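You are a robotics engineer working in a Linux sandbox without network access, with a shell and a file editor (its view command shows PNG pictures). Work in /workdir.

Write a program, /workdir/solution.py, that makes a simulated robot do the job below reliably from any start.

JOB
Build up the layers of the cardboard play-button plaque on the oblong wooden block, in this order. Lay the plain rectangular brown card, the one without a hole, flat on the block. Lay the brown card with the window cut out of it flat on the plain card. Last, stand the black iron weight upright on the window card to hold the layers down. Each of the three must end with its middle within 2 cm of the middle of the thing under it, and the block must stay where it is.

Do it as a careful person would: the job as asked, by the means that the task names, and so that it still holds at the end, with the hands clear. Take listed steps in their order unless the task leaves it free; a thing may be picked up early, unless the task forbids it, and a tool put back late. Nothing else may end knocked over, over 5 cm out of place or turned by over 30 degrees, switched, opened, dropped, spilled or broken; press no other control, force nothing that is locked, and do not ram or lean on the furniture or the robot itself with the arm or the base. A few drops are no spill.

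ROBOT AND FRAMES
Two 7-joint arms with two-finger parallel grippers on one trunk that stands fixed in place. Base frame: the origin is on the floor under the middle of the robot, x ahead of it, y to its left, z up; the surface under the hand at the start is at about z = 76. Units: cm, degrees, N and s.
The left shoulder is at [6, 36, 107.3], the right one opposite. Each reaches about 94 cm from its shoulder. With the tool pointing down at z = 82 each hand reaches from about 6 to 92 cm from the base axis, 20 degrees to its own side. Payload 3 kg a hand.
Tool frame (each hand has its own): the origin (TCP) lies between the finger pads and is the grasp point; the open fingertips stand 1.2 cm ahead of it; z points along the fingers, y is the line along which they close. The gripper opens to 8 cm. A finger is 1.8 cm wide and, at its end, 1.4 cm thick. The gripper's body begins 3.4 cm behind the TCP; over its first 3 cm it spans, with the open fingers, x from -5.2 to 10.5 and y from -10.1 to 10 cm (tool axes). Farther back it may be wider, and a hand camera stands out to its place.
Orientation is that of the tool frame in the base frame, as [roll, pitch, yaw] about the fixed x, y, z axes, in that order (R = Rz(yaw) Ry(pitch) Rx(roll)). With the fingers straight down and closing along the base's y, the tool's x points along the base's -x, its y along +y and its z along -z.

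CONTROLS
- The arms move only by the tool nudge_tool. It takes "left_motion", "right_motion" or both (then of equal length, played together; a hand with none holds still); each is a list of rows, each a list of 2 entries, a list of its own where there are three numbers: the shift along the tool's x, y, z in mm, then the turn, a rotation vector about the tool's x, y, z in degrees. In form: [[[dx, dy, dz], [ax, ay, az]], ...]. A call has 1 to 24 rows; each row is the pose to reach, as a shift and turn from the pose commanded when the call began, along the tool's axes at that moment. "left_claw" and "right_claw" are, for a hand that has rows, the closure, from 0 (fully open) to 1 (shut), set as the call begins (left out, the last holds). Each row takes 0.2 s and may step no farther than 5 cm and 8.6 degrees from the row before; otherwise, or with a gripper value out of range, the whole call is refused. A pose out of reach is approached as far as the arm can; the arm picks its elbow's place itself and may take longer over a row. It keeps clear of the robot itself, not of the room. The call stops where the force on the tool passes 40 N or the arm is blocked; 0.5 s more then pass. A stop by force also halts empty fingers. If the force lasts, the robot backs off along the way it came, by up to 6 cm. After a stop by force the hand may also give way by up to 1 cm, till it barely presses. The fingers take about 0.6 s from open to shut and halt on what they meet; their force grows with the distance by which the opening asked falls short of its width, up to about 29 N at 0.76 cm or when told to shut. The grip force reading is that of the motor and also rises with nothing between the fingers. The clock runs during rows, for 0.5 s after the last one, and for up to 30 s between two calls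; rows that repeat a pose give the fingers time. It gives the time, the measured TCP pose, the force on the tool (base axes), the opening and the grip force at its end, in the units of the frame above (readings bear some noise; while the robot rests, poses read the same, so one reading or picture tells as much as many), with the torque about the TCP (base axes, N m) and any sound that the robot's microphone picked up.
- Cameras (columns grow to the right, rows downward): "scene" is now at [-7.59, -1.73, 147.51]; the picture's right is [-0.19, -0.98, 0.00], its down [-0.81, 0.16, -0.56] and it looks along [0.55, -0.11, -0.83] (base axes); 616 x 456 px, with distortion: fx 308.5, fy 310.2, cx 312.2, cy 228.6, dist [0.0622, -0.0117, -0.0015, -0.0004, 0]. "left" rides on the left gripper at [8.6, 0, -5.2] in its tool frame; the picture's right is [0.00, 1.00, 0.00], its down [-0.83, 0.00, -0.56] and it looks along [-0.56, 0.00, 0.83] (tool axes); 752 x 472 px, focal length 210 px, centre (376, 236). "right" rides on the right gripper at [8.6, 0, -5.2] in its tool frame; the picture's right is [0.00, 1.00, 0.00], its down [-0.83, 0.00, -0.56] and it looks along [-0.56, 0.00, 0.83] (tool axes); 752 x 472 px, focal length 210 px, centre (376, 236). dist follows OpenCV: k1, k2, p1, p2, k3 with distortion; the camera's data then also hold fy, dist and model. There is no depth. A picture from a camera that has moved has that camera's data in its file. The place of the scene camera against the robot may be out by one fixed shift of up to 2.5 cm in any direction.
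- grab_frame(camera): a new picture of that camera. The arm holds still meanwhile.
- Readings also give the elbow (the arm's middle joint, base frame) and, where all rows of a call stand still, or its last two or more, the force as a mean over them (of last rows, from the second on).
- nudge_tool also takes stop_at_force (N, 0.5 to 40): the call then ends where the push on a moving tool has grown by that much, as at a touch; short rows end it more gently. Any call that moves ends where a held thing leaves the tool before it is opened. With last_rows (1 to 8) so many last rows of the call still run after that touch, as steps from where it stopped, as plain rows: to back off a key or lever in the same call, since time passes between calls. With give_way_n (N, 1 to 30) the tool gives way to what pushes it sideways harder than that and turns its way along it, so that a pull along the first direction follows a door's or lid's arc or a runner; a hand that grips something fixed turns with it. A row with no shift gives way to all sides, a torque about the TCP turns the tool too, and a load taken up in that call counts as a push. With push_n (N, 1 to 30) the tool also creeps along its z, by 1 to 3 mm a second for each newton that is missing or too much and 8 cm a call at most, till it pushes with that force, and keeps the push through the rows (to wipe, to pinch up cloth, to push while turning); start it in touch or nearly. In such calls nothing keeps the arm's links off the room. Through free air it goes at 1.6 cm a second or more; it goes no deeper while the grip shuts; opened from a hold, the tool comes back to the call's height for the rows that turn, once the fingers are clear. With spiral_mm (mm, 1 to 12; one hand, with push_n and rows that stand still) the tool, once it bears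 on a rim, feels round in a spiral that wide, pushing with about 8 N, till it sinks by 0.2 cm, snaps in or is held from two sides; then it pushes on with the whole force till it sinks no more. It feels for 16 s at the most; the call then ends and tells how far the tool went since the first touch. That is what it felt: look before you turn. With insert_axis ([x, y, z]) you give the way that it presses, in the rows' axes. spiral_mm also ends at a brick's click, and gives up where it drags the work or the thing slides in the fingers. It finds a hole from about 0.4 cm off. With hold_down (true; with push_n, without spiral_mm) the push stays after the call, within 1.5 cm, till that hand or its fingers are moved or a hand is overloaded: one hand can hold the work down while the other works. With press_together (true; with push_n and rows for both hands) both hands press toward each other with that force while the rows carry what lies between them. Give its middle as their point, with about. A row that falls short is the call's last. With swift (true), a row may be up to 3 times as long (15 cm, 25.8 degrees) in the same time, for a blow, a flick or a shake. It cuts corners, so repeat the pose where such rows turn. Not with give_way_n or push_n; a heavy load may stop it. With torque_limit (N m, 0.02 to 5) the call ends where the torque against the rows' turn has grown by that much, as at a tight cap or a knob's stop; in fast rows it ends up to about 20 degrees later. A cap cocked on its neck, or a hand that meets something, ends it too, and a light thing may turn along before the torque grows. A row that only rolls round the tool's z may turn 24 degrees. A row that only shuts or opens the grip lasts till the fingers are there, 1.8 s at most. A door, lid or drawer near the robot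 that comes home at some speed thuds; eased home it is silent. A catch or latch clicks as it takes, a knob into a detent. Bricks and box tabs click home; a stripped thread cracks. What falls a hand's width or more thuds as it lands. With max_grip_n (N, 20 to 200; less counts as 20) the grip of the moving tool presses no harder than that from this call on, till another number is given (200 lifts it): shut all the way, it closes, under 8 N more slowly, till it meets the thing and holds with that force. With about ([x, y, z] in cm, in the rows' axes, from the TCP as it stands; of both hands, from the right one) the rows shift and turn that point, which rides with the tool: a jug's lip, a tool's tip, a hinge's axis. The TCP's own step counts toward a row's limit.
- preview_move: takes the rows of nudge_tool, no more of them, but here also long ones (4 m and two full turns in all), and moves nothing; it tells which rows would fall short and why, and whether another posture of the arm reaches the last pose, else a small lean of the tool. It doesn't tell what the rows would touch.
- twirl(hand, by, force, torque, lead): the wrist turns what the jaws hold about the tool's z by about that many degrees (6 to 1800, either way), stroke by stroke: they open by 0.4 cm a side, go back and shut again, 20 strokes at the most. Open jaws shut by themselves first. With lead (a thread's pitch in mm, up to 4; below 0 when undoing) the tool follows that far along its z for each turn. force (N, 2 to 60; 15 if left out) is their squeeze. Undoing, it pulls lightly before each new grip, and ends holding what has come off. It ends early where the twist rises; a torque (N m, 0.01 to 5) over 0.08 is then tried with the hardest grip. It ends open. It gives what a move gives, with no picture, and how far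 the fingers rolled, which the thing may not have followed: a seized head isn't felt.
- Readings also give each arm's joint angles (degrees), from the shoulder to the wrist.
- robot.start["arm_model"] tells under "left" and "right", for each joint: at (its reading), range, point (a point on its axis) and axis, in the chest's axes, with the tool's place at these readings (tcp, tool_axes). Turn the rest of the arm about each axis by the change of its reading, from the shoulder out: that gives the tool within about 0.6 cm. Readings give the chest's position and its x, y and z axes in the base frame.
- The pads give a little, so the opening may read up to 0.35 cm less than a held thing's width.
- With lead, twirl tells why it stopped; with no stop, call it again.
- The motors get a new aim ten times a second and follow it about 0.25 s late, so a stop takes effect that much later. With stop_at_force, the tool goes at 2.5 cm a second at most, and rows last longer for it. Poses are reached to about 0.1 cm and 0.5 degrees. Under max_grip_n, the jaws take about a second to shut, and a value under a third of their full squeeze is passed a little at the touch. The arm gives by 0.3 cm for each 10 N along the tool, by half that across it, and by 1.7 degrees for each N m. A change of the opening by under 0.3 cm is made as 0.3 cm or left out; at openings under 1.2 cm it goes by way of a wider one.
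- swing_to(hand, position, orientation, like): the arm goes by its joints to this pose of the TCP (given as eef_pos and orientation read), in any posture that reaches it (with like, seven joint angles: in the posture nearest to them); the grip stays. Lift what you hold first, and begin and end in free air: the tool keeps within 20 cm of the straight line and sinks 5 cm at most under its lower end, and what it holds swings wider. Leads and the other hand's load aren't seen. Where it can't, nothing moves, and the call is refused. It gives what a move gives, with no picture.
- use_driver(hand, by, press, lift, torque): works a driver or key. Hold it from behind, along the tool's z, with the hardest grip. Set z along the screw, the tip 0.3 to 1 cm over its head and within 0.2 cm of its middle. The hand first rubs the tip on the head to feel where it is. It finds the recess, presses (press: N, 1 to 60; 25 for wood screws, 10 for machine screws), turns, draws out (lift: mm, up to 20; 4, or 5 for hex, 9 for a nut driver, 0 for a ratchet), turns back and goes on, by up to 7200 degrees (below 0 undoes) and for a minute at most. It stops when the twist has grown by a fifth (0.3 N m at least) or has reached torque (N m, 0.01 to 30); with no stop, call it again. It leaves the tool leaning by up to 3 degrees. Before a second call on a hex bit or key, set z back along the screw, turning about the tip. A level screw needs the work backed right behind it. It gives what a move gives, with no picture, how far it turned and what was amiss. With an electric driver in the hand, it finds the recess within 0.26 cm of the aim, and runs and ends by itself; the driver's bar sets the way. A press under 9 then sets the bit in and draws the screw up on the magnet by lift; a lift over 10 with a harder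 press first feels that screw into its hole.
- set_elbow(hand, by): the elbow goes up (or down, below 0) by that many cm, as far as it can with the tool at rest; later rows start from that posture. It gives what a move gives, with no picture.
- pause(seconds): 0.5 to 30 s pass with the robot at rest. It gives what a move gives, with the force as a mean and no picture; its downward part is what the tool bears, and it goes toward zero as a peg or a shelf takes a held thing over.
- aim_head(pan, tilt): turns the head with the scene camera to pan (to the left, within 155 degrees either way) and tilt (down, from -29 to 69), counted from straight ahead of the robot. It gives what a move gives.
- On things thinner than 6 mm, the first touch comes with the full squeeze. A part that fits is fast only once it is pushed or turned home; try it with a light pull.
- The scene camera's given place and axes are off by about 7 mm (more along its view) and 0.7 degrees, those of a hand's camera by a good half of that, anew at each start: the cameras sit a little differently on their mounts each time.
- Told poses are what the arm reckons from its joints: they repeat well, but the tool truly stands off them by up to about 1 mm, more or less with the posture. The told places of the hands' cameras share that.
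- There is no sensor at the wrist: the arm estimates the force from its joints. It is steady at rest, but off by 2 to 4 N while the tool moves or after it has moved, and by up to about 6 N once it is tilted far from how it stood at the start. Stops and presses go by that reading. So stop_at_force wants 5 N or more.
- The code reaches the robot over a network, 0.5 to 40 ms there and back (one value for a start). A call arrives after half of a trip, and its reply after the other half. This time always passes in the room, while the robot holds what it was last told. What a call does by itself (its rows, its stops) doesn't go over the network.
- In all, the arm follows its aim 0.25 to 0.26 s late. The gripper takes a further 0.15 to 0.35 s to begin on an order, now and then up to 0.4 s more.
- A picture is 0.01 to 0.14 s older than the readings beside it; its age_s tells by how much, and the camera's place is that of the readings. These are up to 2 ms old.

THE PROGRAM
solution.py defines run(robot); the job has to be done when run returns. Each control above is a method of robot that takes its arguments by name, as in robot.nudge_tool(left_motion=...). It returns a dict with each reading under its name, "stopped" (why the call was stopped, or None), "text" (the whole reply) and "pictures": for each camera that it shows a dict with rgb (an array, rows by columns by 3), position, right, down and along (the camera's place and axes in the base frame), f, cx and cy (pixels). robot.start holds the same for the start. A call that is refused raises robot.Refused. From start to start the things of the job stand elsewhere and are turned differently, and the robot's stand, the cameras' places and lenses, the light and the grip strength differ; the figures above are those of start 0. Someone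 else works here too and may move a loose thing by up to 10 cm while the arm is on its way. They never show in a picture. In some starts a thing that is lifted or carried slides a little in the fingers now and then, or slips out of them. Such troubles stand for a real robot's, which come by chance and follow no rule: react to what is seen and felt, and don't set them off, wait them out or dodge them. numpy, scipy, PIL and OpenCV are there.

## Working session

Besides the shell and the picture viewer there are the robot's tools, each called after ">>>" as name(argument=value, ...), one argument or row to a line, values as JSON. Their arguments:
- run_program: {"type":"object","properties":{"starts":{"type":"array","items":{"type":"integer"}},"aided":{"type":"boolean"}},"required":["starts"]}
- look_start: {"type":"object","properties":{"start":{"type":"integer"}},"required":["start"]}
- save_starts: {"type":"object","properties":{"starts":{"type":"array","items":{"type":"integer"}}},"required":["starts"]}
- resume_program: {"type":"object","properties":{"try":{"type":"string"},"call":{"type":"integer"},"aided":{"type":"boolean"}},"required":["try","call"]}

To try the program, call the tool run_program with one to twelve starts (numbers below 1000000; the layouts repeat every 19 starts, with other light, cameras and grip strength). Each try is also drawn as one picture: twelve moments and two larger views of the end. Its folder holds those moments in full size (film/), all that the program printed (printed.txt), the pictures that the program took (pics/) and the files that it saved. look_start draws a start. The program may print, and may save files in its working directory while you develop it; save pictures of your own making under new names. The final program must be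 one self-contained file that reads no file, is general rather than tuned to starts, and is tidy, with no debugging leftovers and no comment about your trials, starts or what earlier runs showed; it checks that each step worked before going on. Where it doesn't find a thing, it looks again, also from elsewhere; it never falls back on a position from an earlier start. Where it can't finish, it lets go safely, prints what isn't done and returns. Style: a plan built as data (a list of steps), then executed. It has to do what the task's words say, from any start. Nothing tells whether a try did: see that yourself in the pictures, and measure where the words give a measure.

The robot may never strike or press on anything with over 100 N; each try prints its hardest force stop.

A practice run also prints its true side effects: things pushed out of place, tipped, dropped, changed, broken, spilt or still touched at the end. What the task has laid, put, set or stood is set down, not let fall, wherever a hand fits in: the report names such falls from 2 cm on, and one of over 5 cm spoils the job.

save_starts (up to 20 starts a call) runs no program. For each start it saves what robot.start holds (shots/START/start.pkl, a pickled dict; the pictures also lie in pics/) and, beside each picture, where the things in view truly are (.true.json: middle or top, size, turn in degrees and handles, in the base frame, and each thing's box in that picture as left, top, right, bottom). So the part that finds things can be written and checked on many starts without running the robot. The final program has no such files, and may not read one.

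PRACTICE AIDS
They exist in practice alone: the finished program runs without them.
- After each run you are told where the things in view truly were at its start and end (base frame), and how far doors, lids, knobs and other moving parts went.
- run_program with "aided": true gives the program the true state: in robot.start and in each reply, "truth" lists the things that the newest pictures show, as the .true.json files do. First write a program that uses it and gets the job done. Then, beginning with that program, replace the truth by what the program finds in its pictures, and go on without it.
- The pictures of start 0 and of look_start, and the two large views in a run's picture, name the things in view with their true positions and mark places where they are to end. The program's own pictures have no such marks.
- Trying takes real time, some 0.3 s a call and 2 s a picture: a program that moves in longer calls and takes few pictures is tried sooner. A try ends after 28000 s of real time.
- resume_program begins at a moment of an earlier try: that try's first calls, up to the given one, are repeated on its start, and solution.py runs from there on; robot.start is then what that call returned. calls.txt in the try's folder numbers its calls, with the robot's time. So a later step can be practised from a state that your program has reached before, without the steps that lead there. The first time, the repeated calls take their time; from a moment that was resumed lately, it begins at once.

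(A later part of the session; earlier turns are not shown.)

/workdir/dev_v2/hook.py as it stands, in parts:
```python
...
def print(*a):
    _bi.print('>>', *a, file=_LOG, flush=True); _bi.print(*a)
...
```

>>> run_program(
  starts=[17,20,22,24,25,29,30,31,32,33,35,37],
)

```text
start 17: the program ran to its end; ended at 113 s after 78 calls; force stops 0; side effects: none; picture: runs/013_start17/film.png
truly, at the start (base frame, cm): cardboard blank middle [49.3, -1.8, 76.1], turned -90.0 degrees; wooden plinth top [69.0, 0.0, 78.9], turned 0.0 degrees; window card middle [59.0, 25.0, 76.1], turned -90.0 degrees; top cardboard blank top [49.3, -1.8, 76.3], turned -90.0 degrees; iron weight middle [56.6, -25.2, 79.6], turned -105.0 degrees; press screw middle [80.0, -32.5, 100.0], turned to 0.0 degrees (shut 0.0, open 1800.0); press yoke middle [81.5, -32.5, 87.0], slid to 0.0 (shut 0.0, open 6.0); press platen middle [81.5, -32.5, 84.4], slid to -0.0 (shut 0.0, open 1.4); wooden plinth middle [69.0, 0.0, 77.5], turned 0.0 degrees; press-out ring middle [73.8, 16.0, 77.5], turned -90.0 degrees; glue brush middle [95.1, -8.5, 84.8], turned 60.0 degrees
truly, at the end (base frame, cm): cardboard blank middle [68.0, -0.2, 79.1], turned -89.0 degrees; wooden plinth top [69.0, 0.0, 78.9], turned 0.0 degrees; window card middle [67.9, -0.3, 79.4], turned -89.0 degrees; top cardboard blank top [68.0, -0.2, 79.2], turned -89.0 degrees; iron weight middle [68.2, -0.3, 83.1], turned -105.0 degrees
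truly, parts that move: press screw turns from 0 (shut) to 1800 (open) degrees: 0 at the start, 0 to 0 on the way, 0 at the end; press yoke slides from 0 (shut) to 60 (open) mm: 0 at the start, 0 to 0 on the way, 0 at the end; press platen slides from 0 (shut) to 14 (open) mm: -0 at the start, -0 to -0 on the way, -0 at the end; glue gun trigger turns from 0 (shut) to 16 (open) degrees: -0 at the start, -0 to -0 on the way, -0 at the end; hot-melt stick slides from 0 (shut) to 64 (open) mm: 0 at the start, 0 to 0 on the way, 0 at the end; board clip turns from 0 (shut) to 28 (open) degrees: -0 at the start, -0 to -0 on the way, -0 at the end
step: lay the plain card on the block
trouble: the plain card slipped out of the fingers
step: lay the window card on the plain card
step: stand the weight on the window card
done: all three layers are in place

start 20: the program ran to its end; ended at 116 s after 92 calls; force stops 0; side effects: none; picture: runs/013_start20/film.png
truly, at the start (base frame, cm): cardboard blank middle [32.8, -18.4, 76.1], turned -90.0 degrees; wooden plinth top [54.0, -10.0, 78.9], turned 0.0 degrees; window card middle [44.0, 15.0, 76.1], turned -90.0 degrees; top cardboard blank top [32.8, -18.4, 76.3], turned -90.0 degrees; iron weight middle [46.1, -20.3, 79.6], turned -34.0 degrees; press screw middle [65.0, -42.5, 100.0], turned to 0.0 degrees (shut 0.0, open 1800.0); press yoke middle [66.5, -42.5, 87.0], slid to 0.0 (shut 0.0, open 6.0); wooden plinth middle [54.0, -10.0, 77.5], turned 0.0 degrees; press platen middle [66.5, -42.5, 84.4], slid to -0.0 (shut 0.0, open 1.4); press-out ring middle [58.8, 6.0, 77.5], turned -90.0 degrees; glue brush middle [80.1, -18.4, 84.8], turned 60.0 degrees; clipboard middle [76.0, 36.5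, 76.8], turned 44.0 degrees; glue brush pot middle [78.5, -17.5, 80.2], turned -90.0 degrees; glue jar lid middle [77.5, -8.5, 81.7], turned -80.0 degrees; board clip middle [66.5, 46.4, 77.6], turned to -0.0 degrees (shut 0.0, open 28.0); glue jar middle [77.5, -8.5, 79.0], turned -80.0 degrees
truly, at the end (base frame, cm): cardboard blank middle [54.0, -10.0, 79.1], turned -91.0 degrees; wooden plinth top [54.0, -10.0, 78.9], turned 0.0 degrees; window card middle [54.0, -10.1, 79.4], turned -90.0 degrees; top cardboard blank top [54.0, -10.1, 79.2], turned -91.0 degrees; iron weight middle [54.1, -9.9, 83.1], turned -34.0 degrees; press screw middle [65.0, -42.5, 100.0], turned to 0.0 degrees (shut 0.0, open 1800.0); press yoke middle [66.5, -42.5, 87.0], slid to 0.0 (shut 0.0, open 6.0); press platen middle [66.5, -42.5, 84.4], slid to -0.0 (shut 0.0, open 1.4); board clip middle [66.5, 46.4, 77.6], turned to -0.0 degrees (shut 0.0, open 28.0)
truly, parts that move: press screw turns from 0 (shut) to 1800 (open) degrees: 0 at the start, 0 to 0 on the way, 0 at the end; press yoke slides from 0 (shut) to 60 (open) mm: 0 at the start, 0 to 0 on the way, 0 at the end; press platen slides from 0 (shut) to 14 (open) mm: -0 at the start, -0 to -0 on the way, -0 at the end; board clip turns from 0 (shut) to 28 (open) degrees: -0 at the start, -0 to -0 on the way, -0 at the end; glue gun trigger turns from 0 (shut) to 16 (open) degrees: -0 at the start, -0 to -0 on the way, -0 at the end
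step: lay the plain card on the block
step: lay the window card on the plain card
the window card has been moved
step: lay the window card on the plain card
step: stand the weight on the window card
done: all three layers are in place

start 22: the program ran to its end; ended at 104 s after 79 calls; force stops 0; side effects: none; picture: runs/013_start22/film.png
truly, at the start (base frame, cm): cardboard blank middle [40.0, -12.7, 76.1], turned -90.0 degrees; wooden plinth top [59.0, -5.0, 78.9], turned 0.0 degrees; window card middle [49.0, 20.0, 76.1], turned -90.0 degrees; top cardboard blank top [40.0, -12.7, 76.3], turned -90.0 degrees; iron weight middle [57.0, -29.3, 79.6], turned -98.0 degrees; press-out ring middle [63.8, 11.0, 77.5], turned -90.0 degrees; press screw middle [70.0, -37.5, 100.0], turned to 0.0 degrees (shut 0.0, open 1800.0); press yoke middle [71.5, -37.5, 87.0], slid to 0.0 (shut 0.0, open 6.0); wooden plinth middle [59.0, -5.0, 77.5], turned 0.0 degrees; press platen middle [71.5, -37.5, 84.4], slid to -0.0 (shut 0.0, open 1.4); glue jar lid middle [82.5, -3.5, 81.7], turned -80.0 degrees; glue jar middle [82.5, -3.5, 79.0], turned -80.0 degrees; clipboard middle [81.0, 41.5, 76.8], turned 44.0 degrees; board clip middle [71.5, 51.4, 77.6], turned to -0.0 degrees (shut 0.0, open 28.0); glue brush middle [85.1, -13.5, 84.8], turned 60.0 degrees; glue brush pot middle [83.5, -12.5, 80.2], turned -90.0 degrees
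truly, at the end (base frame, cm): cardboard blank middle [59.3, -5.3, 79.1], turned -90.0 degrees; wooden plinth top [59.0, -5.0, 78.9], turned 0.0 degrees; window card middle [59.4, -5.5, 79.4], turned -89.0 degrees; top cardboard blank top [59.3, -5.3, 79.2], turned -90.0 degrees; iron weight middle [59.4, -5.4, 83.1], turned -98.0 degrees; press screw middle [70.0, -37.5, 100.0], turned to 0.0 degrees (shut 0.0, open 1800.0); press yoke middle [71.5, -37.5, 87.0], slid to 0.0 (shut 0.0, open 6.0); press platen middle [71.5, -37.5, 84.4], slid to -0.0 (shut 0.0, open 1.4)
truly, parts that move: press screw turns from 0 (shut) to 1800 (open) degrees: 0 at the start, 0 to 0 on the way, 0 at the end; press yoke slides from 0 (shut) to 60 (open) mm: 0 at the start, 0 to 0 on the way, 0 at the end; press platen slides from 0 (shut) to 14 (open) mm: -0 at the start, -0 to -0 on the way, -0 at the end; board clip turns from 0 (shut) to 28 (open) degrees: -0 at the start, -0 to -0 on the way, -0 at the end; glue gun trigger turns from 0 (shut) to 16 (open) degrees: -0 at the start, -0 to -0 on the way, -0 at the end; hot-melt stick slides from 0 (shut) to 64 (open) mm: 0 at the start, 0 to 0 on the way, 0 at the end
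step: lay the plain card on the block
step: lay the window card on the plain card
step: stand the weight on the window card
done: all three layers are in place

start 24: the program ran to its end; ended at 101 s after 79 calls; force stops 0; side effects: none; picture: runs/013_start24/film.png
truly, at the start (base frame, cm): cardboard blank middle [49.4, 1.4, 76.1], turned -90.0 degrees; wooden plinth top [69.0, -5.0, 78.9], turned 0.0 degrees; window card middle [59.0, 20.0, 76.1], turned -90.0 degrees; top cardboard blank top [49.4, 1.4, 76.3], turned -90.0 degrees; iron weight middle [54.4, -16.5, 79.6], turned 143.0 degrees; press screw middle [80.0, -37.5, 100.0], turned to 0.0 degrees (shut 0.0, open 1800.0); press yoke middle [81.5, -37.5, 87.0], slid to 0.0 (shut 0.0, open 6.0); press-out ring middle [73.8, 11.0, 77.5], turned -90.0 degrees; press platen middle [81.5, -37.5, 84.4], slid to -0.0 (shut 0.0, open 1.4); wooden plinth middle [69.0, -5.0, 77.5], turned 0.0 degrees
truly, at the end (base frame, cm): cardboard blank middle [69.1, -4.8, 79.1], turned -89.0 degrees; wooden plinth top [69.0, -5.0, 78.9], turned 0.0 degrees; window card middle [69.0, -4.8, 79.4], turned -88.0 degrees; top cardboard blank top [69.1, -4.9, 79.2], turned -89.0 degrees; iron weight middle [69.3, -4.9, 83.1], turned 143.0 degrees; press screw middle [80.0, -37.5, 100.0], turned to 0.0 degrees (shut 0.0, open 1800.0)
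truly, parts that move: press screw turns from 0 (shut) to 1800 (open) degrees: 0 at the start, 0 to 0 on the way, 0 at the end; press yoke slides from 0 (shut) to 60 (open) mm: 0 at the start, 0 to 0 on the way, 0 at the end; press platen slides from 0 (shut) to 14 (open) mm: -0 at the start, -0 to -0 on the way, -0 at the end; hot-melt stick slides from 0 (shut) to 64 (open) mm: 0 at the start, 0 to 0 on the way, 0 at the end; board clip turns from 0 (shut) to 28 (open) degrees: -0 at the start, -0 to -0 on the way, -0 at the end
step: lay the plain card on the block
step: lay the window card on the plain card
step: stand the weight on the window card
done: all three layers are in place

start 25: the program ran to its end; ended at 107 s after 86 calls; force stops 0; side effects: none; picture: runs/013_start25/film.png
truly, at the start (base frame, cm): cardboard blank middle [36.2, 14.8, 76.1], turned -90.0 degrees; wooden plinth top [59.0, -5.0, 78.9], turned 0.0 degrees; window card middle [49.0, 20.0, 76.1], turned -90.0 degrees; top cardboard blank top [36.2, 14.8, 76.3], turned -90.0 degrees; iron weight middle [41.3, -14.1, 79.6], turned 87.0 degrees; press screw middle [70.0, -37.5, 100.0], turned to 0.0 degrees (shut 0.0, open 1800.0); wooden plinth middle [59.0, -5.0, 77.5], turned 0.0 degrees; board clip middle [71.5, 51.4, 77.6], turned to -0.0 degrees (shut 0.0, open 28.0); press yoke middle [71.5, -37.5, 87.0], slid to 0.0 (shut 0.0, open 6.0); press platen middle [71.5, -37.5, 84.4], slid to -0.0 (shut 0.0, open 1.4); clipboard middle [81.0, 41.5, 76.8], turned 44.0 degrees; press-out ring middle [63.8, 11.0, 77.5], turned -90.0 degrees; glue brush middle [85.1, -13.5, 84.8], turned 60.0 degrees; glue jar lid middle [82.5, -3.5, 81.7], turned -80.0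 degrees; glue brush pot middle [83.5, -12.5, 80.2], turned -90.0 degrees; glue jar middle [82.5, -3.5, 79.0], turned -80.0 degrees
truly, at the end (base frame, cm): cardboard blank middle [58.9, -5.0, 79.1], turned -90.0 degrees; wooden plinth top [59.0, -5.0, 78.9], turned 0.0 degrees; window card middle [59.1, -4.9, 79.4], turned -90.0 degrees; top cardboard blank top [58.9, -5.0, 79.2], turned -90.0 degrees; iron weight middle [59.1, -4.9, 83.1], turned 87.0 degrees; press screw middle [70.0, -37.5, 100.0], turned to 0.0 degrees (shut 0.0, open 1800.0); press yoke middle [71.5, -37.5, 87.0], slid to 0.0 (shut 0.0, open 6.0); press platen middle [71.5, -37.5, 84.4], slid to -0.0 (shut 0.0, open 1.4)
truly, parts that move: press screw turns from 0 (shut) to 1800 (open) degrees: 0 at the start, 0 to 0 on the way, 0 at the end; board clip turns from 0 (shut) to 28 (open) degrees: -0 at the start, -0 to -0 on the way, -0 at the end; press yoke slides from 0 (shut) to 60 (open) mm: 0 at the start, 0 to 0 on the way, 0 at the end; press platen slides from 0 (shut) to 14 (open) mm: -0 at the start, -0 to -0 on the way, -0 at the end; hot-melt stick slides from 0 (shut) to 64 (open) mm: 0 at the start, 0 to 0 on the way, 0 at the end
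step: lay the plain card on the block
the plain card has been moved
step: lay the plain card on the block
step: lay the window card on the plain card
step: stand the weight on the window card
done: all three layers are in place

start 29: the program ran to its end; ended at 97 s after 79 calls; force stops 0; side effects: none; picture: runs/013_start29/film.png
truly, at the start (base frame, cm): cardboard blank middle [42.1, 6.3, 76.1], turned -90.0 degrees; wooden plinth top [64.0, -15.0, 78.9], turned 0.0 degrees; window card middle [54.0, 10.0, 76.1], turned -90.0 degrees; top cardboard blank top [42.1, 6.3, 76.3], turned -90.0 degrees; iron weight middle [51.2, -35.5, 79.6], turned -134.0 degrees; wooden plinth middle [64.0, -15.0, 77.5], turned 0.0 degrees; press screw middle [75.0, -47.5, 100.0], turned to 0.0 degrees (shut 0.0, open 1800.0); press-out ring middle [68.8, 1.0, 77.5], turned -90.0 degrees; press yoke middle [76.5, -47.5, 87.0], slid to 0.0 (shut 0.0, open 6.0); press platen middle [76.5, -47.5, 84.4], slid to -0.0 (shut 0.0, open 1.4); glue jar lid middle [87.5, -13.5, 81.7], turned -80.0 degrees; glue brush middle [90.1, -23.4, 84.8], turned 60.0 degrees; glue brush pot middle [88.5, -22.5, 80.2], turned -90.0 degrees; glue jar middle [87.5, -13.5, 79.0], turned -80.0 degrees
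truly, at the end (base frame, cm): cardboard blank middle [64.4, -14.9, 79.1], turned -90.0 degrees; wooden plinth top [64.0, -15.0, 78.9], turned 0.0 degrees; window card middle [64.5, -14.9, 79.4], turned -91.0 degrees; top cardboard blank top [64.4, -14.9, 79.2], turned -90.0 degrees; iron weight middle [64.5, -15.0, 83.1], turned -134.0 degrees; press screw middle [75.0, -47.5, 100.0], turned to 0.0 degrees (shut 0.0, open 1800.0); press yoke middle [76.5, -47.5, 87.0], slid to 0.0 (shut 0.0, open 6.0)
truly, parts that move: press screw turns from 0 (shut) to 1800 (open) degrees: 0 at the start, 0 to 0 on the way, 0 at the end; press yoke slides from 0 (shut) to 60 (open) mm: 0 at the start, 0 to 0 on the way, 0 at the end; press platen slides from 0 (shut) to 14 (open) mm: -0 at the start, -0 to -0 on the way, -0 at the end; glue gun trigger turns from 0 (shut) to 16 (open) degrees: -0 at the start, -0 to -0 on the way, -0 at the end; board clip turns from 0 (shut) to 28 (open) degrees: -0 at the start, -0 to -0 on the way, -0 at the end
step: lay the plain card on the block
step: lay the window card on the plain card
step: stand the weight on the window card
done: all three layers are in place

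start 30: the program ran to its end; ended at 104 s after 80 calls; force stops 0; side effects: none; picture: runs/013_start30/film.png
truly, at the start (base frame, cm): cardboard blank middle [32.8, 24.2, 76.1], turned -90.0 degrees; wooden plinth top [54.0, 0.0, 78.9], turned 0.0 degrees; window card middle [44.0, 25.0, 76.1], turned -90.0 degrees; top cardboard blank top [32.8, 24.2, 76.3], turned -90.0 degrees; iron weight middle [46.8, -24.5, 79.6], turned -137.0 degrees; wooden plinth middle [54.0, 0.0, 77.5], turned 0.0 degrees; press screw middle [65.0, -32.5, 100.0], turned to 0.0 degrees (shut 0.0, open 1800.0); press-out ring middle [58.8, 16.0, 77.5], turned -90.0 degrees; glue jar lid middle [77.5, 1.5, 81.7], turned -80.0 degrees; press yoke middle [66.5, -32.5, 87.0], slid to 0.0 (shut 0.0, open 6.0); glue brush middle [80.1, -8.4, 84.8], turned 60.0 degrees; press platen middle [66.5, -32.5, 84.4], slid to -0.0 (shut 0.0, open 1.4); glue brush pot middle [78.5, -7.5, 80.2], turned -90.0 degrees; glue jar middle [77.5, 1.5, 79.0], turned -80.0 degrees; board clip middle [66.5, 56.4, 77.6], turned to -0.0 degrees (shut 0.0, open 28.0); clipboard middle [76.0, 46.5, 76.8], turned 44.0 degrees
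truly, at the end (base frame, cm): cardboard blank middle [54.0, 0.0, 79.1], turned -89.0 degrees; wooden plinth top [54.0, 0.0, 78.9], turned 0.0 degrees; window card middle [54.2, 0.1, 79.4], turned -88.0 degrees; top cardboard blank top [54.0, 0.0, 79.2], turned -89.0 degrees; iron weight middle [54.3, 0.0, 83.1], turned -137.0 degrees; press screw middle [65.0, -32.5, 100.0], turned to 0.0 degrees (shut 0.0, open 1800.0); press yoke middle [66.5, -32.5, 87.0], slid to 0.0 (shut 0.0, open 6.0); press platen middle [66.5, -32.5, 84.4], slid to -0.0 (shut 0.0, open 1.4); board clip middle [66.5, 56.4, 77.6], turned to -0.0 degrees (shut 0.0, open 28.0)
truly, parts that move: press screw turns from 0 (shut) to 1800 (open) degrees: 0 at the start, 0 to 0 on the way, 0 at the end; press yoke slides from 0 (shut) to 60 (open) mm: 0 at the start, 0 to 0 on the way, 0 at the end; press platen slides from 0 (shut) to 14 (open) mm: -0 at the start, -0 to -0 on the way, -0 at the end; board clip turns from 0 (shut) to 28 (open) degrees: -0 at the start, -0 to -0 on the way, -0 at the end; glue gun trigger turns from 0 (shut) to 16 (open) degrees: -0 at the start, -0 to -0 on the way, -0 at the end; hot-melt stick slides from 0 (shut) to 64 (open) mm: 0 at the start, 0 to 0 on the way, 0 at the end
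step: lay the plain card on the block
step: lay the window card on the plain card
step: stand the weight on the window card
done: all three layers are in place

start 31: the program ran to its end; ended at 104 s after 79 calls; force stops 0; side effects: none; picture: runs/013_start31/film.png
truly, at the start (base frame, cm): cardboard blank middle [47.0, 23.7, 76.1], turned -90.0 degrees; wooden plinth top [69.0, -5.0, 78.9], turned 0.0 degrees; window card middle [59.0, 20.0, 76.1], turned -90.0 degrees; top cardboard blank top [47.0, 23.7, 76.3], turned -90.0 degrees; iron weight middle [57.6, -9.9, 79.6], turned -95.0 degrees; wooden plinth middle [69.0, -5.0, 77.5], turned 0.0 degrees; press-out ring middle [73.8, 11.0, 77.5], turned -90.0 degrees; board clip middle [81.5, 51.4, 77.6], turned to -0.0 degrees (shut 0.0, open 28.0); press screw middle [80.0, -37.5, 100.0], turned to 0.0 degrees (shut 0.0, open 1800.0)
truly, at the end (base frame, cm): cardboard blank middle [69.3, -5.0, 79.1], turned -90.0 degrees; wooden plinth top [69.0, -5.0, 78.9], turned 0.0 degrees; window card middle [69.3, -5.0, 79.4], turned -89.0 degrees; top cardboard blank top [69.3, -5.0, 79.2], turned -90.0 degrees; iron weight middle [69.4, -5.0, 83.1], turned -95.0 degrees; press screw middle [80.0, -37.5, 100.0], turned to 0.0 degrees (shut 0.0, open 1800.0)
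truly, parts that move: board clip turns from 0 (shut) to 28 (open) degrees: -0 at the start, -0 to -0 on the way, -0 at the end; press screw turns from 0 (shut) to 1800 (open) degrees: 0 at the start, 0 to 0 on the way, 0 at the end; press yoke slides from 0 (shut) to 60 (open) mm: 0 at the start, 0 to 0 on the way, 0 at the end; press platen slides from 0 (shut) to 14 (open) mm: -0 at the start, -0 to -0 on the way, -0 at the end; hot-melt stick slides from 0 (shut) to 64 (open) mm: 0 at the start, 0 to 0 on the way, 0 at the end
step: lay the plain card on the block
step: lay the window card on the plain card
step: stand the weight on the window card
done: all three layers are in place

start 32: the program ran to its end; ended at 112 s after 92 calls; force stops 0; side effects: none; picture: runs/013_start32/film.png
truly, at the start (base frame, cm): cardboard blank middle [42.9, 0.9, 76.1], turned -90.0 degrees; wooden plinth top [64.0, -10.0, 78.9], turned 0.0 degrees; window card middle [54.0, 15.0, 76.1], turned -90.0 degrees; top cardboard blank top [42.9, 0.9, 76.3], turned -90.0 degrees; iron weight middle [39.9, -11.9, 79.6], turned 115.0 degrees; press screw middle [75.0, -42.5, 100.0], turned to 0.0 degrees (shut 0.0, open 1800.0); wooden plinth middle [64.0, -10.0, 77.5], turned 0.0 degrees; board clip middle [76.5, 46.4, 77.6], turned to -0.0 degrees (shut 0.0, open 28.0); press yoke middle [76.5, -42.5, 87.0], slid to 0.0 (shut 0.0, open 6.0); clipboard middle [86.0, 36.5, 76.8], turned 44.0 degrees; press platen middle [76.5, -42.5, 84.4], slid to -0.0 (shut 0.0, open 1.4); glue brush middle [90.1, -18.5, 84.8], turned 60.0 degrees; glue jar lid middle [87.5, -8.5, 81.7], turned -80.0 degrees; press-out ring middle [68.8, 6.0, 77.5], turned -90.0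 degrees; glue brush pot middle [88.5, -17.5, 80.2], turned -90.0 degrees; glue jar middle [87.5, -8.5, 79.0], turned -80.0 degrees
truly, at the end (base frame, cm): cardboard blank middle [64.3, -9.9, 79.1], turned -90.0 degrees; wooden plinth top [64.0, -10.0, 78.9], turned 0.0 degrees; window card middle [64.4, -10.0, 79.4], turned -89.0 degrees; top cardboard blank top [64.3, -9.9, 79.2], turned -90.0 degrees; iron weight middle [64.3, -9.9, 83.1], turned 115.0 degrees; press screw middle [75.0, -42.5, 100.0], turned to 0.0 degrees (shut 0.0, open 1800.0); press yoke middle [76.5, -42.5, 87.0], slid to 0.0 (shut 0.0, open 6.0)
truly, parts that move: press screw turns from 0 (shut) to 1800 (open) degrees: 0 at the start, 0 to 0 on the way, 0 at the end; board clip turns from 0 (shut) to 28 (open) degrees: -0 at the start, -0 to -0 on the way, -0 at the end; press yoke slides from 0 (shut) to 60 (open) mm: 0 at the start, 0 to 0 on the way, 0 at the end; press platen slides from 0 (shut) to 14 (open) mm: -0 at the start, -0 to -0 on the way, -0 at the end
step: lay the plain card on the block
step: lay the plain card on the block
step: lay the window card on the plain card
step: stand the weight on the window card
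done: all three layers are in place

start 33: the program ran to its end; ended at 108 s after 81 calls; force stops 0; side effects: none; picture: runs/013_start33/film.png
truly, at the start (base frame, cm): cardboard blank middle [51.5, 11.9, 76.1], turned -90.0 degrees; wooden plinth top [69.0, -5.0, 78.9], turned 0.0 degrees; window card middle [59.0, 20.0, 76.1], turned -90.0 degrees; top cardboard blank top [51.5, 11.9, 76.3], turned -90.0 degrees; iron weight middle [59.6, -25.9, 79.6], turned 118.0 degrees; press screw middle [80.0, -37.5, 100.0], turned to 0.0 degrees (shut 0.0, open 1800.0); wooden plinth middle [69.0, -5.0, 77.5], turned 0.0 degrees; press yoke middle [81.5, -37.5, 87.0], slid to 0.0 (shut 0.0, open 6.0); press platen middle [81.5, -37.5, 84.4], slid to -0.0 (shut 0.0, open 1.4); press-out ring middle [73.8, 11.0, 77.5], turned -90.0 degrees; board clip middle [81.5, 51.4, 77.6], turned to -0.0 degrees (shut 0.0, open 28.0)
truly, at the end (base frame, cm): cardboard blank middle [69.1, -5.0, 79.1], turned -90.0 degrees; wooden plinth top [69.0, -5.0, 78.9], turned 0.0 degrees; window card middle [69.1, -5.0, 79.4], turned -88.0 degrees; top cardboard blank top [69.1, -5.0, 79.2], turned -90.0 degrees; iron weight middle [69.2, -5.0, 83.1], turned 118.0 degrees; press screw middle [80.0, -37.5, 100.0], turned to 0.0 degrees (shut 0.0, open 1800.0)
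truly, parts that move: press screw turns from 0 (shut) to 1800 (open) degrees: 0 at the start, 0 to 0 on the way, 0 at the end; press yoke slides from 0 (shut) to 60 (open) mm: 0 at the start, 0 to 0 on the way, 0 at the end; press platen slides from 0 (shut) to 14 (open) mm: -0 at the start, -0 to -0 on the way, -0 at the end; board clip turns from 0 (shut) to 28 (open) degrees: -0 at the start, -0 to -0 on the way, -0 at the end; hot-melt stick slides from 0 (shut) to 64 (open) mm: 0 at the start, 0 to 0 on the way, 0 at the end
step: lay the plain card on the block
step: lay the window card on the plain card
step: stand the weight on the window card
done: all three layers are in place

start 35: the program ran to its end; ended at 128 s after 99 calls; force stops 0; side effects: none; picture: runs/013_start35/film.png
truly, at the start (base frame, cm): cardboard blank middle [57.5, -16.2, 76.1], turned -90.0 degrees; wooden plinth top [64.0, -5.0, 78.9], turned 0.0 degrees; window card middle [54.0, 20.0, 76.1], turned -90.0 degrees; top cardboard blank top [57.5, -16.2, 76.3], turned -90.0 degrees; iron weight middle [59.6, -28.5, 79.6], turned 143.0 degrees; press screw middle [75.0, -37.5, 100.0], turned to 0.0 degrees (shut 0.0, open 1800.0); press yoke middle [76.5, -37.5, 87.0], slid to 0.0 (shut 0.0, open 6.0); wooden plinth middle [64.0, -5.0, 77.5], turned 0.0 degrees; press platen middle [76.5, -37.5, 84.4], slid to -0.0 (shut 0.0, open 1.4); press-out ring middle [68.8, 11.0, 77.5], turned -90.0 degrees; glue brush middle [90.1, -13.5, 84.8], turned 60.0 degrees; glue brush pot middle [88.5, -12.5, 80.2], turned -90.0 degrees; glue jar lid middle [87.5, -3.5, 81.7], turned -80.0 degrees; glue jar middle [87.5, -3.5, 79.0], turned -80.0 degrees
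truly, at the end (base frame, cm): cardboard blank middle [64.0, -5.1, 79.1], turned -90.0 degrees; wooden plinth top [64.0, -5.0, 78.9], turned 0.0 degrees; window card middle [64.1, -5.2, 79.4], turned -90.0 degrees; top cardboard blank top [64.0, -5.1, 79.2], turned -90.0 degrees; iron weight middle [64.3, -5.0, 83.1], turned 143.0 degrees; press screw middle [75.0, -37.5, 100.0], turned to 0.0 degrees (shut 0.0, open 1800.0)
truly, parts that move: press screw turns from 0 (shut) to 1800 (open) degrees: 0 at the start, 0 to 0 on the way, 0 at the end; press yoke slides from 0 (shut) to 60 (open) mm: 0 at the start, 0 to 0 on the way, 0 at the end; press platen slides from 0 (shut) to 14 (open) mm: -0 at the start, -0 to -0 on the way, -0 at the end; hot-melt stick slides from 0 (shut) to 64 (open) mm: 0 at the start, 0 to 0 on the way, 0 at the end; board clip turns from 0 (shut) to 28 (open) degrees: -0 at the start, -0 to -0 on the way, -0 at the end
step: lay the plain card on the block
step: lay the plain card on the block
step: lay the window card on the plain card
step: stand the weight on the window card
done: all three layers are in place

start 37: the program ran to its end; ended at 636 s after 498 calls; force stops 0; side effects: weight tipped; weight was dropped, not set down; picture: runs/013_start37/film.png
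truly, at the start (base frame, cm): cardboard blank middle [50.2, -25.1, 76.1], turned -90.0 degrees; wooden plinth top [64.0, -15.0, 78.9], turned 0.0 degrees; window card middle [54.0, 10.0, 76.1], turned -90.0 degrees; top cardboard blank top [50.2, -25.1, 76.3], turned -90.0 degrees; iron weight middle [39.5, -22.8, 79.6], turned 99.0 degrees; press-out ring middle [68.8, 1.0, 77.5], turned -90.0 degrees; wooden plinth middle [64.0, -15.0, 77.5], turned 0.0 degrees; press screw middle [75.0, -47.5, 100.0], turned to 0.0 degrees (shut 0.0, open 1800.0); press yoke middle [76.5, -47.5, 87.0], slid to 0.0 (shut 0.0, open 6.0); press platen middle [76.5, -47.5, 84.4], slid to -0.0 (shut 0.0, open 1.4); board clip middle [76.5, 41.4, 77.6], turned to -0.0 degrees (shut 0.0, open 28.0); glue brush middle [90.1, -23.5, 84.8], turned 60.0 degrees; clipboard middle [86.0, 31.5, 76.8], turned 44.0 degrees; glue brush pot middle [88.5, -22.5, 80.2], turned -90.0 degrees; glue jar lid middle [87.5, -13.5, 81.7], turned -80.0 degrees
truly, at the end (base frame, cm): cardboard blank middle [70.0, -15.0, 79.1], turned -99.0 degrees; wooden plinth top [65.5, -15.0, 78.9], turned 0.0 degrees; window card middle [70.0, -15.2, 79.4], turned -98.0 degrees; top cardboard blank top [70.0, -15.1, 79.3], turned -99.0 degrees; iron weight middle [52.1, -15.0, 78.8], turned 88.0 degrees; press screw middle [75.0, -47.5, 100.0], turned to 0.0 degrees (shut 0.0, open 1800.0); press yoke middle [76.5, -47.5, 87.0], slid to 0.0 (shut 0.0, open 6.0)
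truly, parts that move: press screw turns from 0 (shut) to 1800 (open) degrees: 0 at the start, 0 to 0 on the way, 0 at the end; press yoke slides from 0 (shut) to 60 (open) mm: 0 at the start, 0 to 0 on the way, 0 at the end; press platen slides from 0 (shut) to 14 (open) mm: -0 at the start, -0 to -0 on the way, -0 at the end; board clip turns from 0 (shut) to 28 (open) degrees: -0 at the start, -0 to -0 on the way, -0 at the end; glue gun trigger turns from 0 (shut) to 16 (open) degrees: -0 at the start, -0 to -0 on the way, -0 at the end; glue gun switch slides from 0 (shut) to 7 (open) mm: 0 at the start, 0 to 0 on the way, 0 at the end; hot-melt stick slides from 0 (shut) to 64 (open) mm: 0 at the start, 0 to 0 on the way, 0 at the end
step: lay the plain card on the block
the plain card has been moved
step: lay the plain card on the block
step: lay the window card on the plain card
step: stand the weight on the window card
trouble: the iron weight slipped out of the fingers
step: stand the weight on the window card
trouble: the iron weight slipped out of the fingers
step: stand the weight on the window card
trouble: the iron weight slipped out of the fingers
step: lay the plain card on the block
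the window card has to come off first
trouble: the fingers did not close on the window card
step: lay the plain card on the block
the window card has to come off first
trouble: the fingers did not close on the window card
step: lay the plain card on the block
the window card has to come off first
trouble: the fingers did not close on the window card
step: lay the plain card on the block
the window card has to come off first
trouble: the fingers did not close on the window card
step: lay the plain card on the block
the window card has to come off first
trouble: the fingers did not close on the window card
step: lay the plain card on the block
the window card has to come off first
trouble: the fingers did not close on the window card
step: lay the plain card on the block
the window card has to come off first
trouble: the fingers did not close on the window card
step: lay the plain card on the block
the window card has to come off first
trouble: the fingers did not close on the window card
step: lay the plain card on the block
the window card has to come off first
trouble: the fingers did not close on the window card
step: lay the plain card on the block
the window card has to come off first
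trouble: the fingers did not close on the window card
step: lay the plain card on the block
the window card has to come off first
trouble: the fingers did not close on the window card
step: lay the plain card on the block
the window card has to come off first
trouble: the fingers did not close on the window card
step: lay the plain card on the block
the window card has to come off first
trouble: the fingers did not close on the window card
step: lay the plain card on the block
the window card has to come off first
trouble: the fingers did not close on the window card
not done: lay the plain card on the block; lay the window card on the plain card; stand the weight on the window card
```

```bash
cd /workdir && grep -n "stand the weight" -A400 runs/013_start37/log.txt | grep -vE "aim_|agree|still_under|see (wooden|plain|window)|find_leaning" | awk '/did not close/{n++} n<1{print}' | cut -d- -f2- | cut -c1-135 | head -120
```

```text
74:>> step: stand the weight on the window card
60 nudg r t75 64.36 -14.97 89.91 yaw0.1 Fz -0.1 gap 7.97 0.0  
61 nudg r t77 39.98 -23.06 92.23 yaw0.0 Fz 0.2 gap 7.97 0.1  
      see iron weight 39.65 -22.75 76.0 yaw 0.0 s 1.00
63 nudg r t81 39.61 -22.72 84.76 yaw0.0 Fz 1.6 gap 7.97 0.0  
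      see iron weight 39.60 -22.79 76.0 yaw 0.0 s 0.99
65 nudg r t83 39.61 -22.76 82.02 yaw0.1 Fz 0.7 gap 7.97 0.0  
      see iron weight 39.49 -22.84 76.0 yaw 0.0 s 0.98
67 nudg r t86 39.57 -22.78 82.01 yaw0.1 Fz 1.5 gap 3.12 32.7  
68 nudg r t86 39.6 -22.86 82.88 yaw0.0 Fz -9.2 gap 3.12 31.7  
69 nudg r t88 49.42 -14.77 83.15 yaw0.0 Fz -9.6 gap 3.12 31.9  
70 nudg r t89 53.55 -14.82 83.21 yaw-0.1 Fz 2.3 gap 2.88 31.8  
71 nudg r t90 53.34 -14.79 83.73 yaw0.0 Fz 0.6 gap 0.0 25.0 ): the held thing left the tool; the commanded pose is now the measured one
>> trouble: the iron weight slipped out of the fingers
72 nudg r t92 53.34 -14.81 83.71 yaw0.0 Fz 0.0 gap 7.97 0.0  
73 nudg r t93 53.31 -14.8 92.03 yaw0.0 Fz 0.3 gap 7.97 0.0  
74 nudg r t94 62.37 -14.85 92.94 yaw0.0 Fz 0.3 gap 7.97 0.0  
      see iron weight 75.88 -3.68 79.6 yaw 0.0 s -1.64
      see iron weight 51.29 -14.70 76.0 yaw 0.0 s 0.96
76 nudg r t97 35.92 -16.0 108.89 yaw0.0 Fz 0.2 gap 7.97 0.1  
77 nudg l t100 36.11 16.07 108.95 yaw-0.1 Fz 0.7 gap 7.99 0.1  
100:>> step: stand the weight on the window card
82 nudg l t104 37.98 45.9 110.06 yaw-0.1 Fz -0.7 gap 7.99 0.0  
84 nudg r t106 51.26 -14.67 92.23 yaw0.0 Fz 0.3 gap 7.97 0.2  
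      see iron weight 51.10 -14.70 76.0 yaw 0.0 s 0.96
86 nudg r t110 50.97 -14.65 84.75 yaw0.0 Fz 0.7 gap 7.97 0.0  
      see iron weight 50.94 -14.79 76.0 yaw 0.0 s 1.00
88 nudg r t111 50.89 -14.86 81.97 yaw0.0 Fz 1.3 gap 7.97 0.1  
      see iron weight 50.90 -14.79 76.0 yaw 0.0 s 0.80
90 nudg r t114 50.89 -14.86 81.98 yaw0.0 Fz 1.2 gap 3.11 32.5  
91 nudg r t115 50.88 -14.84 86.46 yaw0.0 Fz -9.1 gap 3.11 31.7  
      find_held iron weight 50.93 -14.77 80.5 yaw 0.0 s 0.97
93 nudg r t116 52.46 -14.73 86.71 yaw-0.3 Fz 0.8 gap 0.0 16.8 ): the held thing left the tool; the commanded pose is now the measured o
>> trouble: the iron weight slipped out of the fingers
94 nudg r t118 52.45 -14.76 86.71 yaw-0.3 Fz 0.6 gap 7.99 0.0  
95 nudg r t119 52.45 -14.72 92.0 yaw-0.3 Fz -0.2 gap 7.99 0.0  
96 nudg r t121 62.3 -14.96 93.0 yaw-0.2 Fz 0.5 gap 7.99 0.0  
      see iron weight 76.04 -3.81 79.6 yaw 0.0 s -0.15
      see iron weight 51.39 -14.91 76.0 yaw 0.0 s 0.96
98 nudg r t123 50.02 -18.0 108.93 yaw0.2 Fz 0.2 gap 7.99 0.1  
99 nudg l t126 49.92 18.21 109.07 yaw-0.1 Fz -1.4 gap 7.99 0.1  
125:>> step: stand the weight on the window card
104 nudg l t130 37.97 45.76 109.99 yaw-0.1 Fz -0.1 gap 7.99 0.0  
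106 nudg r t132 51.28 -14.91 92.17 yaw-0.2 Fz 0.7 gap 7.99 0.1  
      see iron weight 51.18 -14.90 76.0 yaw 0.0 s 0.96
108 nudg r t136 51.22 -14.93 84.83 yaw-0.2 Fz 1.3 gap 7.99 0.1  
      see iron weight 51.03 -14.95 76.0 yaw 0.0 s 1.00
110 nudg r t137 50.97 -14.94 81.95 yaw0.3 Fz 1.8 gap 7.99 0.0  
      see iron weight 50.98 -14.95 76.0 yaw 0.0 s 0.78
112 nudg r t140 50.96 -14.94 81.97 yaw0.2 Fz 1.7 gap 3.11 31.6  
113 nudg r t141 50.96 -14.96 86.53 yaw0.3 Fz -10.0 gap 3.11 31.7  
      find_held iron weight 50.87 -14.97 80.6 yaw 0.0 s 0.94
115 nudg r t142 52.39 -14.85 86.51 yaw0.3 Fz -8.7 gap 3.11 31.5  
      find_held iron weight 52.30 -14.71 80.6 yaw 0.0 s 0.97
117 nudg r t143 61.64 -14.9 86.61 yaw-0.1 Fz 1.1 gap 0.0 25.5 ): the held thing left the tool; the commanded pose is now the measured o
>> trouble: the iron weight slipped out of the fingers
118 nudg r t146 61.64 -14.9 86.6 yaw-0.1 Fz 0.8 gap 7.97 0.0  
119 nudg r t147 61.65 -14.91 91.97 yaw-0.2 Fz 0.0 gap 7.97 0.1  
120 nudg r t148 62.3 -14.89 93.03 yaw-0.1 Fz 0.7 gap 7.97 0.0  
      see iron weight 53.21 -14.81 79.6 yaw 0.0 s 0.62
      see iron weight 53.49 -14.91 76.0 yaw 0.0 s 0.74
122 nudg r t153 40.0 -38.11 108.95 yaw-0.1 Fz 0.2 gap 7.97 0.1  
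123 nudg l t154 40.05 37.92 109.0 yaw0.0 Fz -0.2 gap 7.99 0.2  
128 nudg r t159 44.08 -22.1 108.95 yaw-0.2 Fz 0.5 gap 7.97 0.0  
129 nudg l t161 43.95 22.32 109.06 yaw-0.1 Fz -0.2 gap 7.99 0.1  
>> step: lay the plain card on the block
>> the window card has to come off first
134 nudg l t165 37.95 45.85 109.85 yaw0.3 Fz 0.7 gap 7.99 0.0  
136 nudg r t168 69.84 -15.14 90.04 yaw-7.0 Fz -0.6 gap 7.97 0.0  
      see iron weight 53.96 -14.59 76.0 yaw 0.0 s -0.79
      see iron weight 53.96 -14.59 76.0 yaw 0.0 s -0.79
138 nudg r t172 70.16 -15.23 84.09 yaw-7.0 Fz 0.7 gap 7.97 0.1  
140 nudg r t174 70.1 -15.23 81.07 yaw-7.0 Fz 1.2 gap 7.97 0.2  
142 nudg r t175 70.19 -15.25 80.26 yaw-7.0 Fz 2.2 gap 7.97 0.1  
144 nudg r t178 70.19 -15.25 80.29 yaw-7.0 Fz 2.5 gap 7.36 19.1  
```

View /workdir/runs/013_start37/film.png

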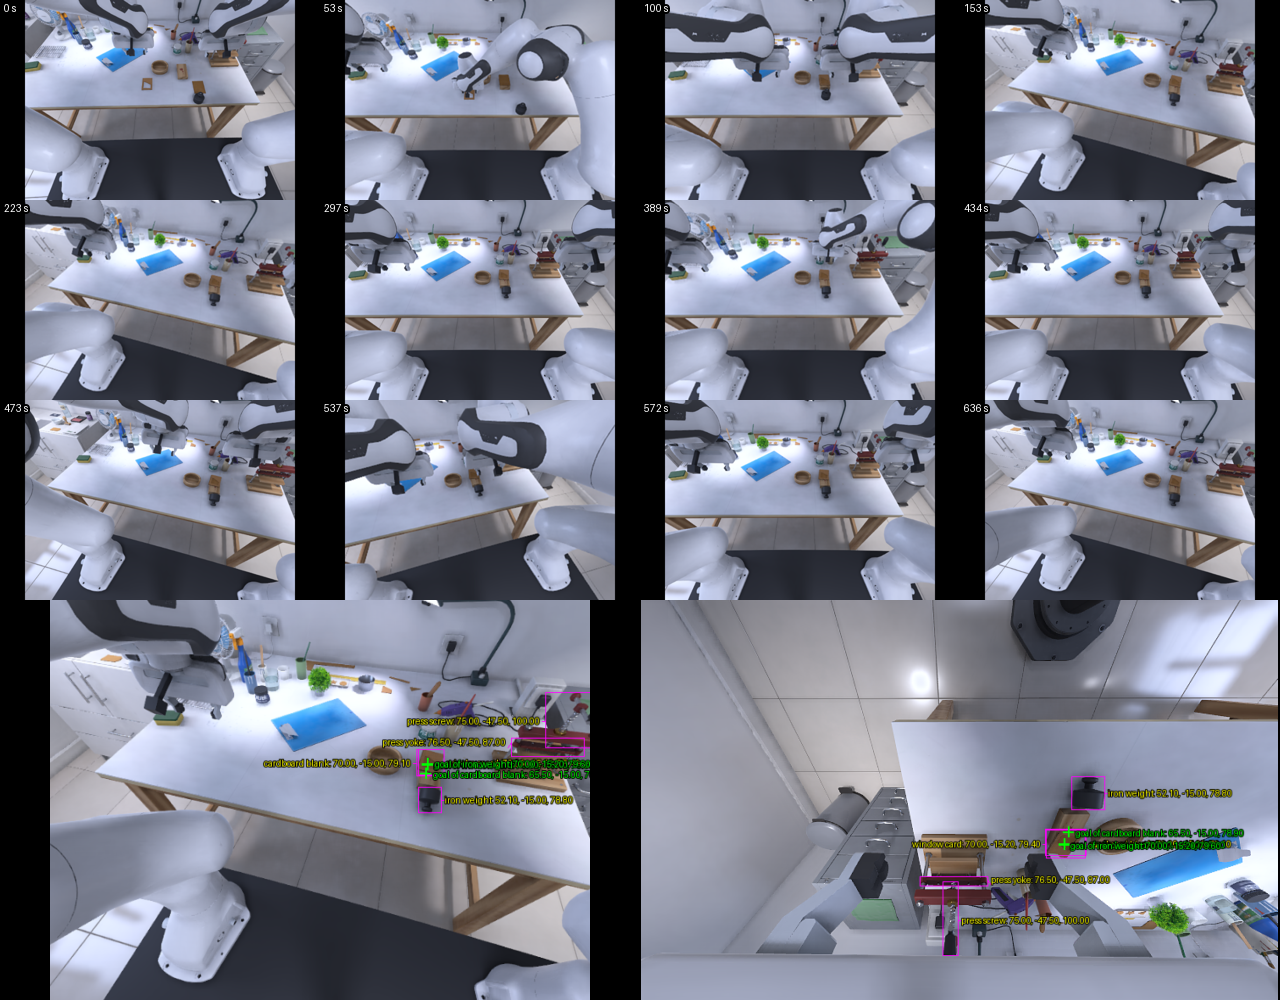

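```bash
cd /workdir && cat > dev/slips.py <<'EOF'
import json,glob,numpy as np,collections
W={'P':7.4,'W':7.0,'G':3.13}
tot=collections.Counter()
for run in sorted(glob.glob('runs/0*_start*')):
    try: raw=[json.loads(l) for l in open(run+'/raw.jsonl')]
    except Exception: continue
    held=None; out=[]
    for e in raw:
        if e['name']!='nudge_tool': continue
        h=e['h']; gap=e[h+'_finger_gap']; sq=e[h+'_gripper_force']; pos=np.array(e[h+'_eef_pos'])
        k=next((k for k,w in W.items() if abs(gap-w)<0.16 and sq>8),None)
        if held is None and k:
            held=dict(k=k,t=e['clock'],rel=None,sq=sq,ev=[],pos=pos,d=0)
        if held:
            held['d']+=np.linalg.norm(pos-held['pos']); held['pos']=pos
            if k==held['k'] and k in e.get('fresh',[]):
                yaw=np.radians(e[h+'_orientation'][2]-180); d=np.array(e['tr'][k][:3])-pos
                rel=np.array([d[0]*np.cos(yaw)+d[1]*np.sin(yaw),-d[0]*np.sin(yaw)+d[1]*np.cos(yaw),d[2]])
                if held['rel'] is not None and np.linalg.norm(rel-held['rel'])>0.33 and 'as much as' not in (e['stopped'] or ''): held['ev'].append('slide%s@%.0f'%(np.round(rel-held['rel'],1).tolist(),e['clock']-held['t']))
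                held['rel']=rel
            if k!=held['k']:
                dur=e['clock']-held['t']; slip=gap<7.9
                tot[held['k'],'n']+=1; tot[held['k'],'s']+=dur; tot[held['k'],'out']+=slip
                out.append('%s%.0fN %.0fs %s%s'%(held['k'],held['sq'],dur,' '.join(held['ev']),' OUT d=%.0f'%held['d'] if slip else '')); held=None
    if any('OUT' in o or 'slide' in o for o in out): print(run[5:],' | '.join(out[:7]))
print(dict(tot))
EOF
python3 dev/slips.py | cut -c1-260
```

```text
008_start1 P19N 9s slide[0.6, -0.1, -0.1]@6 | W16N 10s  | G40N 10s 
009_start13 G31N 7s  | P18N 6s  OUT d=29
009_start14 P19N 10s  | W18N 11s slide[-0.4, -0.0, -0.1]@4 | G39N 3s  OUT d=14 | G39N 11s 
009_start3 P18N 1s  OUT d=1 | P18N 9s  | W20N 10s slide[-0.5, 0.0, -0.0]@3 | G35N 10s 
009_start7 P18N 8s  | W18N 9s slide[-0.7, -0.1, -0.1]@5 | G31N 10s slide[-0.1, 0.0, -1.2]@4
009_start9 P17N 9s slide[0.4, 0.0, -0.1]@6 | W20N 10s  | G35N 10s 
010_start3 P17N 7s  | P18N 6s  | W20N 13s slide[-0.7, 0.1, -0.1]@8 | G35N 14s 
010_start6 P18N 11s  | W18N 10s  | W18N 2s  OUT d=4 | W18N 6s  | G37N 12s 
010_start9 P17N 10s  | W20N 3s  OUT d=22 | W20N 12s slide[-0.7, -0.0, -0.0]@6 | G35N 11s  | G35N 7s 
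011_start4 P18N 12s  | W18N 2s  OUT d=10 | W18N 9s  | W18N 8s  | G38N 14s 
011_start7 G31N 7s  | P18N 10s  | W18N 5s  OUT d=31 | W18N 6s  | W18N 8s  | W19N 10s 
012_start7 P18N 2s  OUT d=8 | P18N 8s  | W18N 11s slide[-0.4, 0.0, -0.1]@3 | W18N 10s  | G31N 13s 
013_start17 P17N 6s  OUT d=24 | W17N 11s  | G44N 12s 
013_start37 P18N 9s  | W18N 12s  | G33N 4s  OUT d=18 | G32N 2s  OUT d=6 | G32N 3s  OUT d=15 | P19N 2s  | P19N 2s 
{('P', 'n'): 71, ('P', 's'): 536.6, ('P', 'out'): 4, ('W', 'n'): 59, ('W', 's'): 617.0999999999999, ('W', 'out'): 4, ('G', 'n'): 55, ('G', 's'): 580.7, ('G', 'out'): 4}
```

```bash
cd /workdir && grep -n "^120 nudg" -A22 runs/013_start37/log.txt | cut -c1-110 | grep -E "see|still|lean|agree"; echo; grep "see wooden" runs/013_start37/log.txt | cut -c1-70 | head -12; echo; grep -A3 "FAULT" -B2 runs/010_start10/log.txt | cut -c1-260; ls runs/013_start37/pics | sed -n 30,48p | tr '\n' ' '
```

```text
143-      see iron weight 53.21 -14.81 79.6 yaw 0.0 s 0.62
144-      see iron weight 53.49 -14.91 76.0 yaw 0.0 s 0.74
145-      see window card 69.87 -15.13 79.3 yaw -7.0 s 0.92
146-      see window card 73.24 -14.87 76.0 yaw -7.0 s 0.54
147-      find_leaning window card 69.15 -14.85 78.5 yaw -0.8 s 0.42 slope 28/0
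148-      still_under plain card False
149-      see plain card 71.95 -15.45 79.0 yaw -8.2 s -1.52
150-      see plain card 73.96 -16.25 76.0 yaw -6.2 s 0.44
151-      find_leaning plain card 68.92 -14.55 78.5 yaw 42.8 s 0.51 slope 42/0
152-      see wooden block 66.03 -14.79 76.0 yaw 0.8 s 0.99
156-      agree plain card 76.50 -18.55 76.0 yaw -6.0 s 0.87
157-      agree iron weight None
161-      agree iron weight 55.00 -14.60 76.0 yaw 0.0 s 0.78

      see wooden block 64.29 -14.91 76.0 yaw 0.0 s 0.99
      see wooden block 64.25 -14.95 76.0 yaw 0.0 s 0.88
      see wooden block 64.24 -14.96 76.0 yaw 0.0 s 0.87
      see wooden block 64.29 -14.97 76.0 yaw -0.8 s 0.89
      see wooden block 64.35 -14.91 76.0 yaw 0.0 s 0.88
      see wooden block 66.03 -14.79 76.0 yaw 0.8 s 0.99
      see wooden block 65.89 -14.79 76.0 yaw 0.8 s 0.99
      see wooden block 65.89 -14.79 76.0 yaw 0.8 s 0.99
      see wooden block 65.89 -14.79 76.0 yaw 0.8 s 0.99
      see wooden block 65.83 -14.90 76.0 yaw 0.0 s 0.99
      see wooden block 65.83 -14.93 76.0 yaw 0.0 s 0.99
      see wooden block 65.89 -14.90 76.0 yaw 0.0 s 0.99

72 nudg r t88 56.33 -14.61 86.54 yaw0.0 Fz -8.8 gap 3.12 33.6  {'G': [56.4, -14.6, 84.2, -134.0, 0]}
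73 nudg r t91 56.31 -14.66 86.63 yaw0.0 Fz 2.1 gap 7.96 0.0  {'P': [64.6, -14.8, 79.1, -90.0, 0], 'W': [64.7, -14.7, 79.4, -90.0, 0], 'G': [49.6, -14.2, 78.8, -68.0, 115]}
>> FAULT 8.0 0.0
>> trouble: test drop
74 nudg r t92 56.32 -14.59 92.02 yaw0.0 Fz -0.4 gap 7.96 0.0  
75 nudg r t93 62.15 -14.96 93.01 yaw0.2 Fz 0.4 gap 7.96 0.0  
035_right.png 040_right.json 040_right.png 045_right.json 045_right.png 047_right.json 047_right.png 050_right.json 050_right.png 052_right.json 052_right.png 063_right.json 063_right.png 068_right.json 068_right.png 073_right.json 073_right.png 076_right.json 076_right.png 
```

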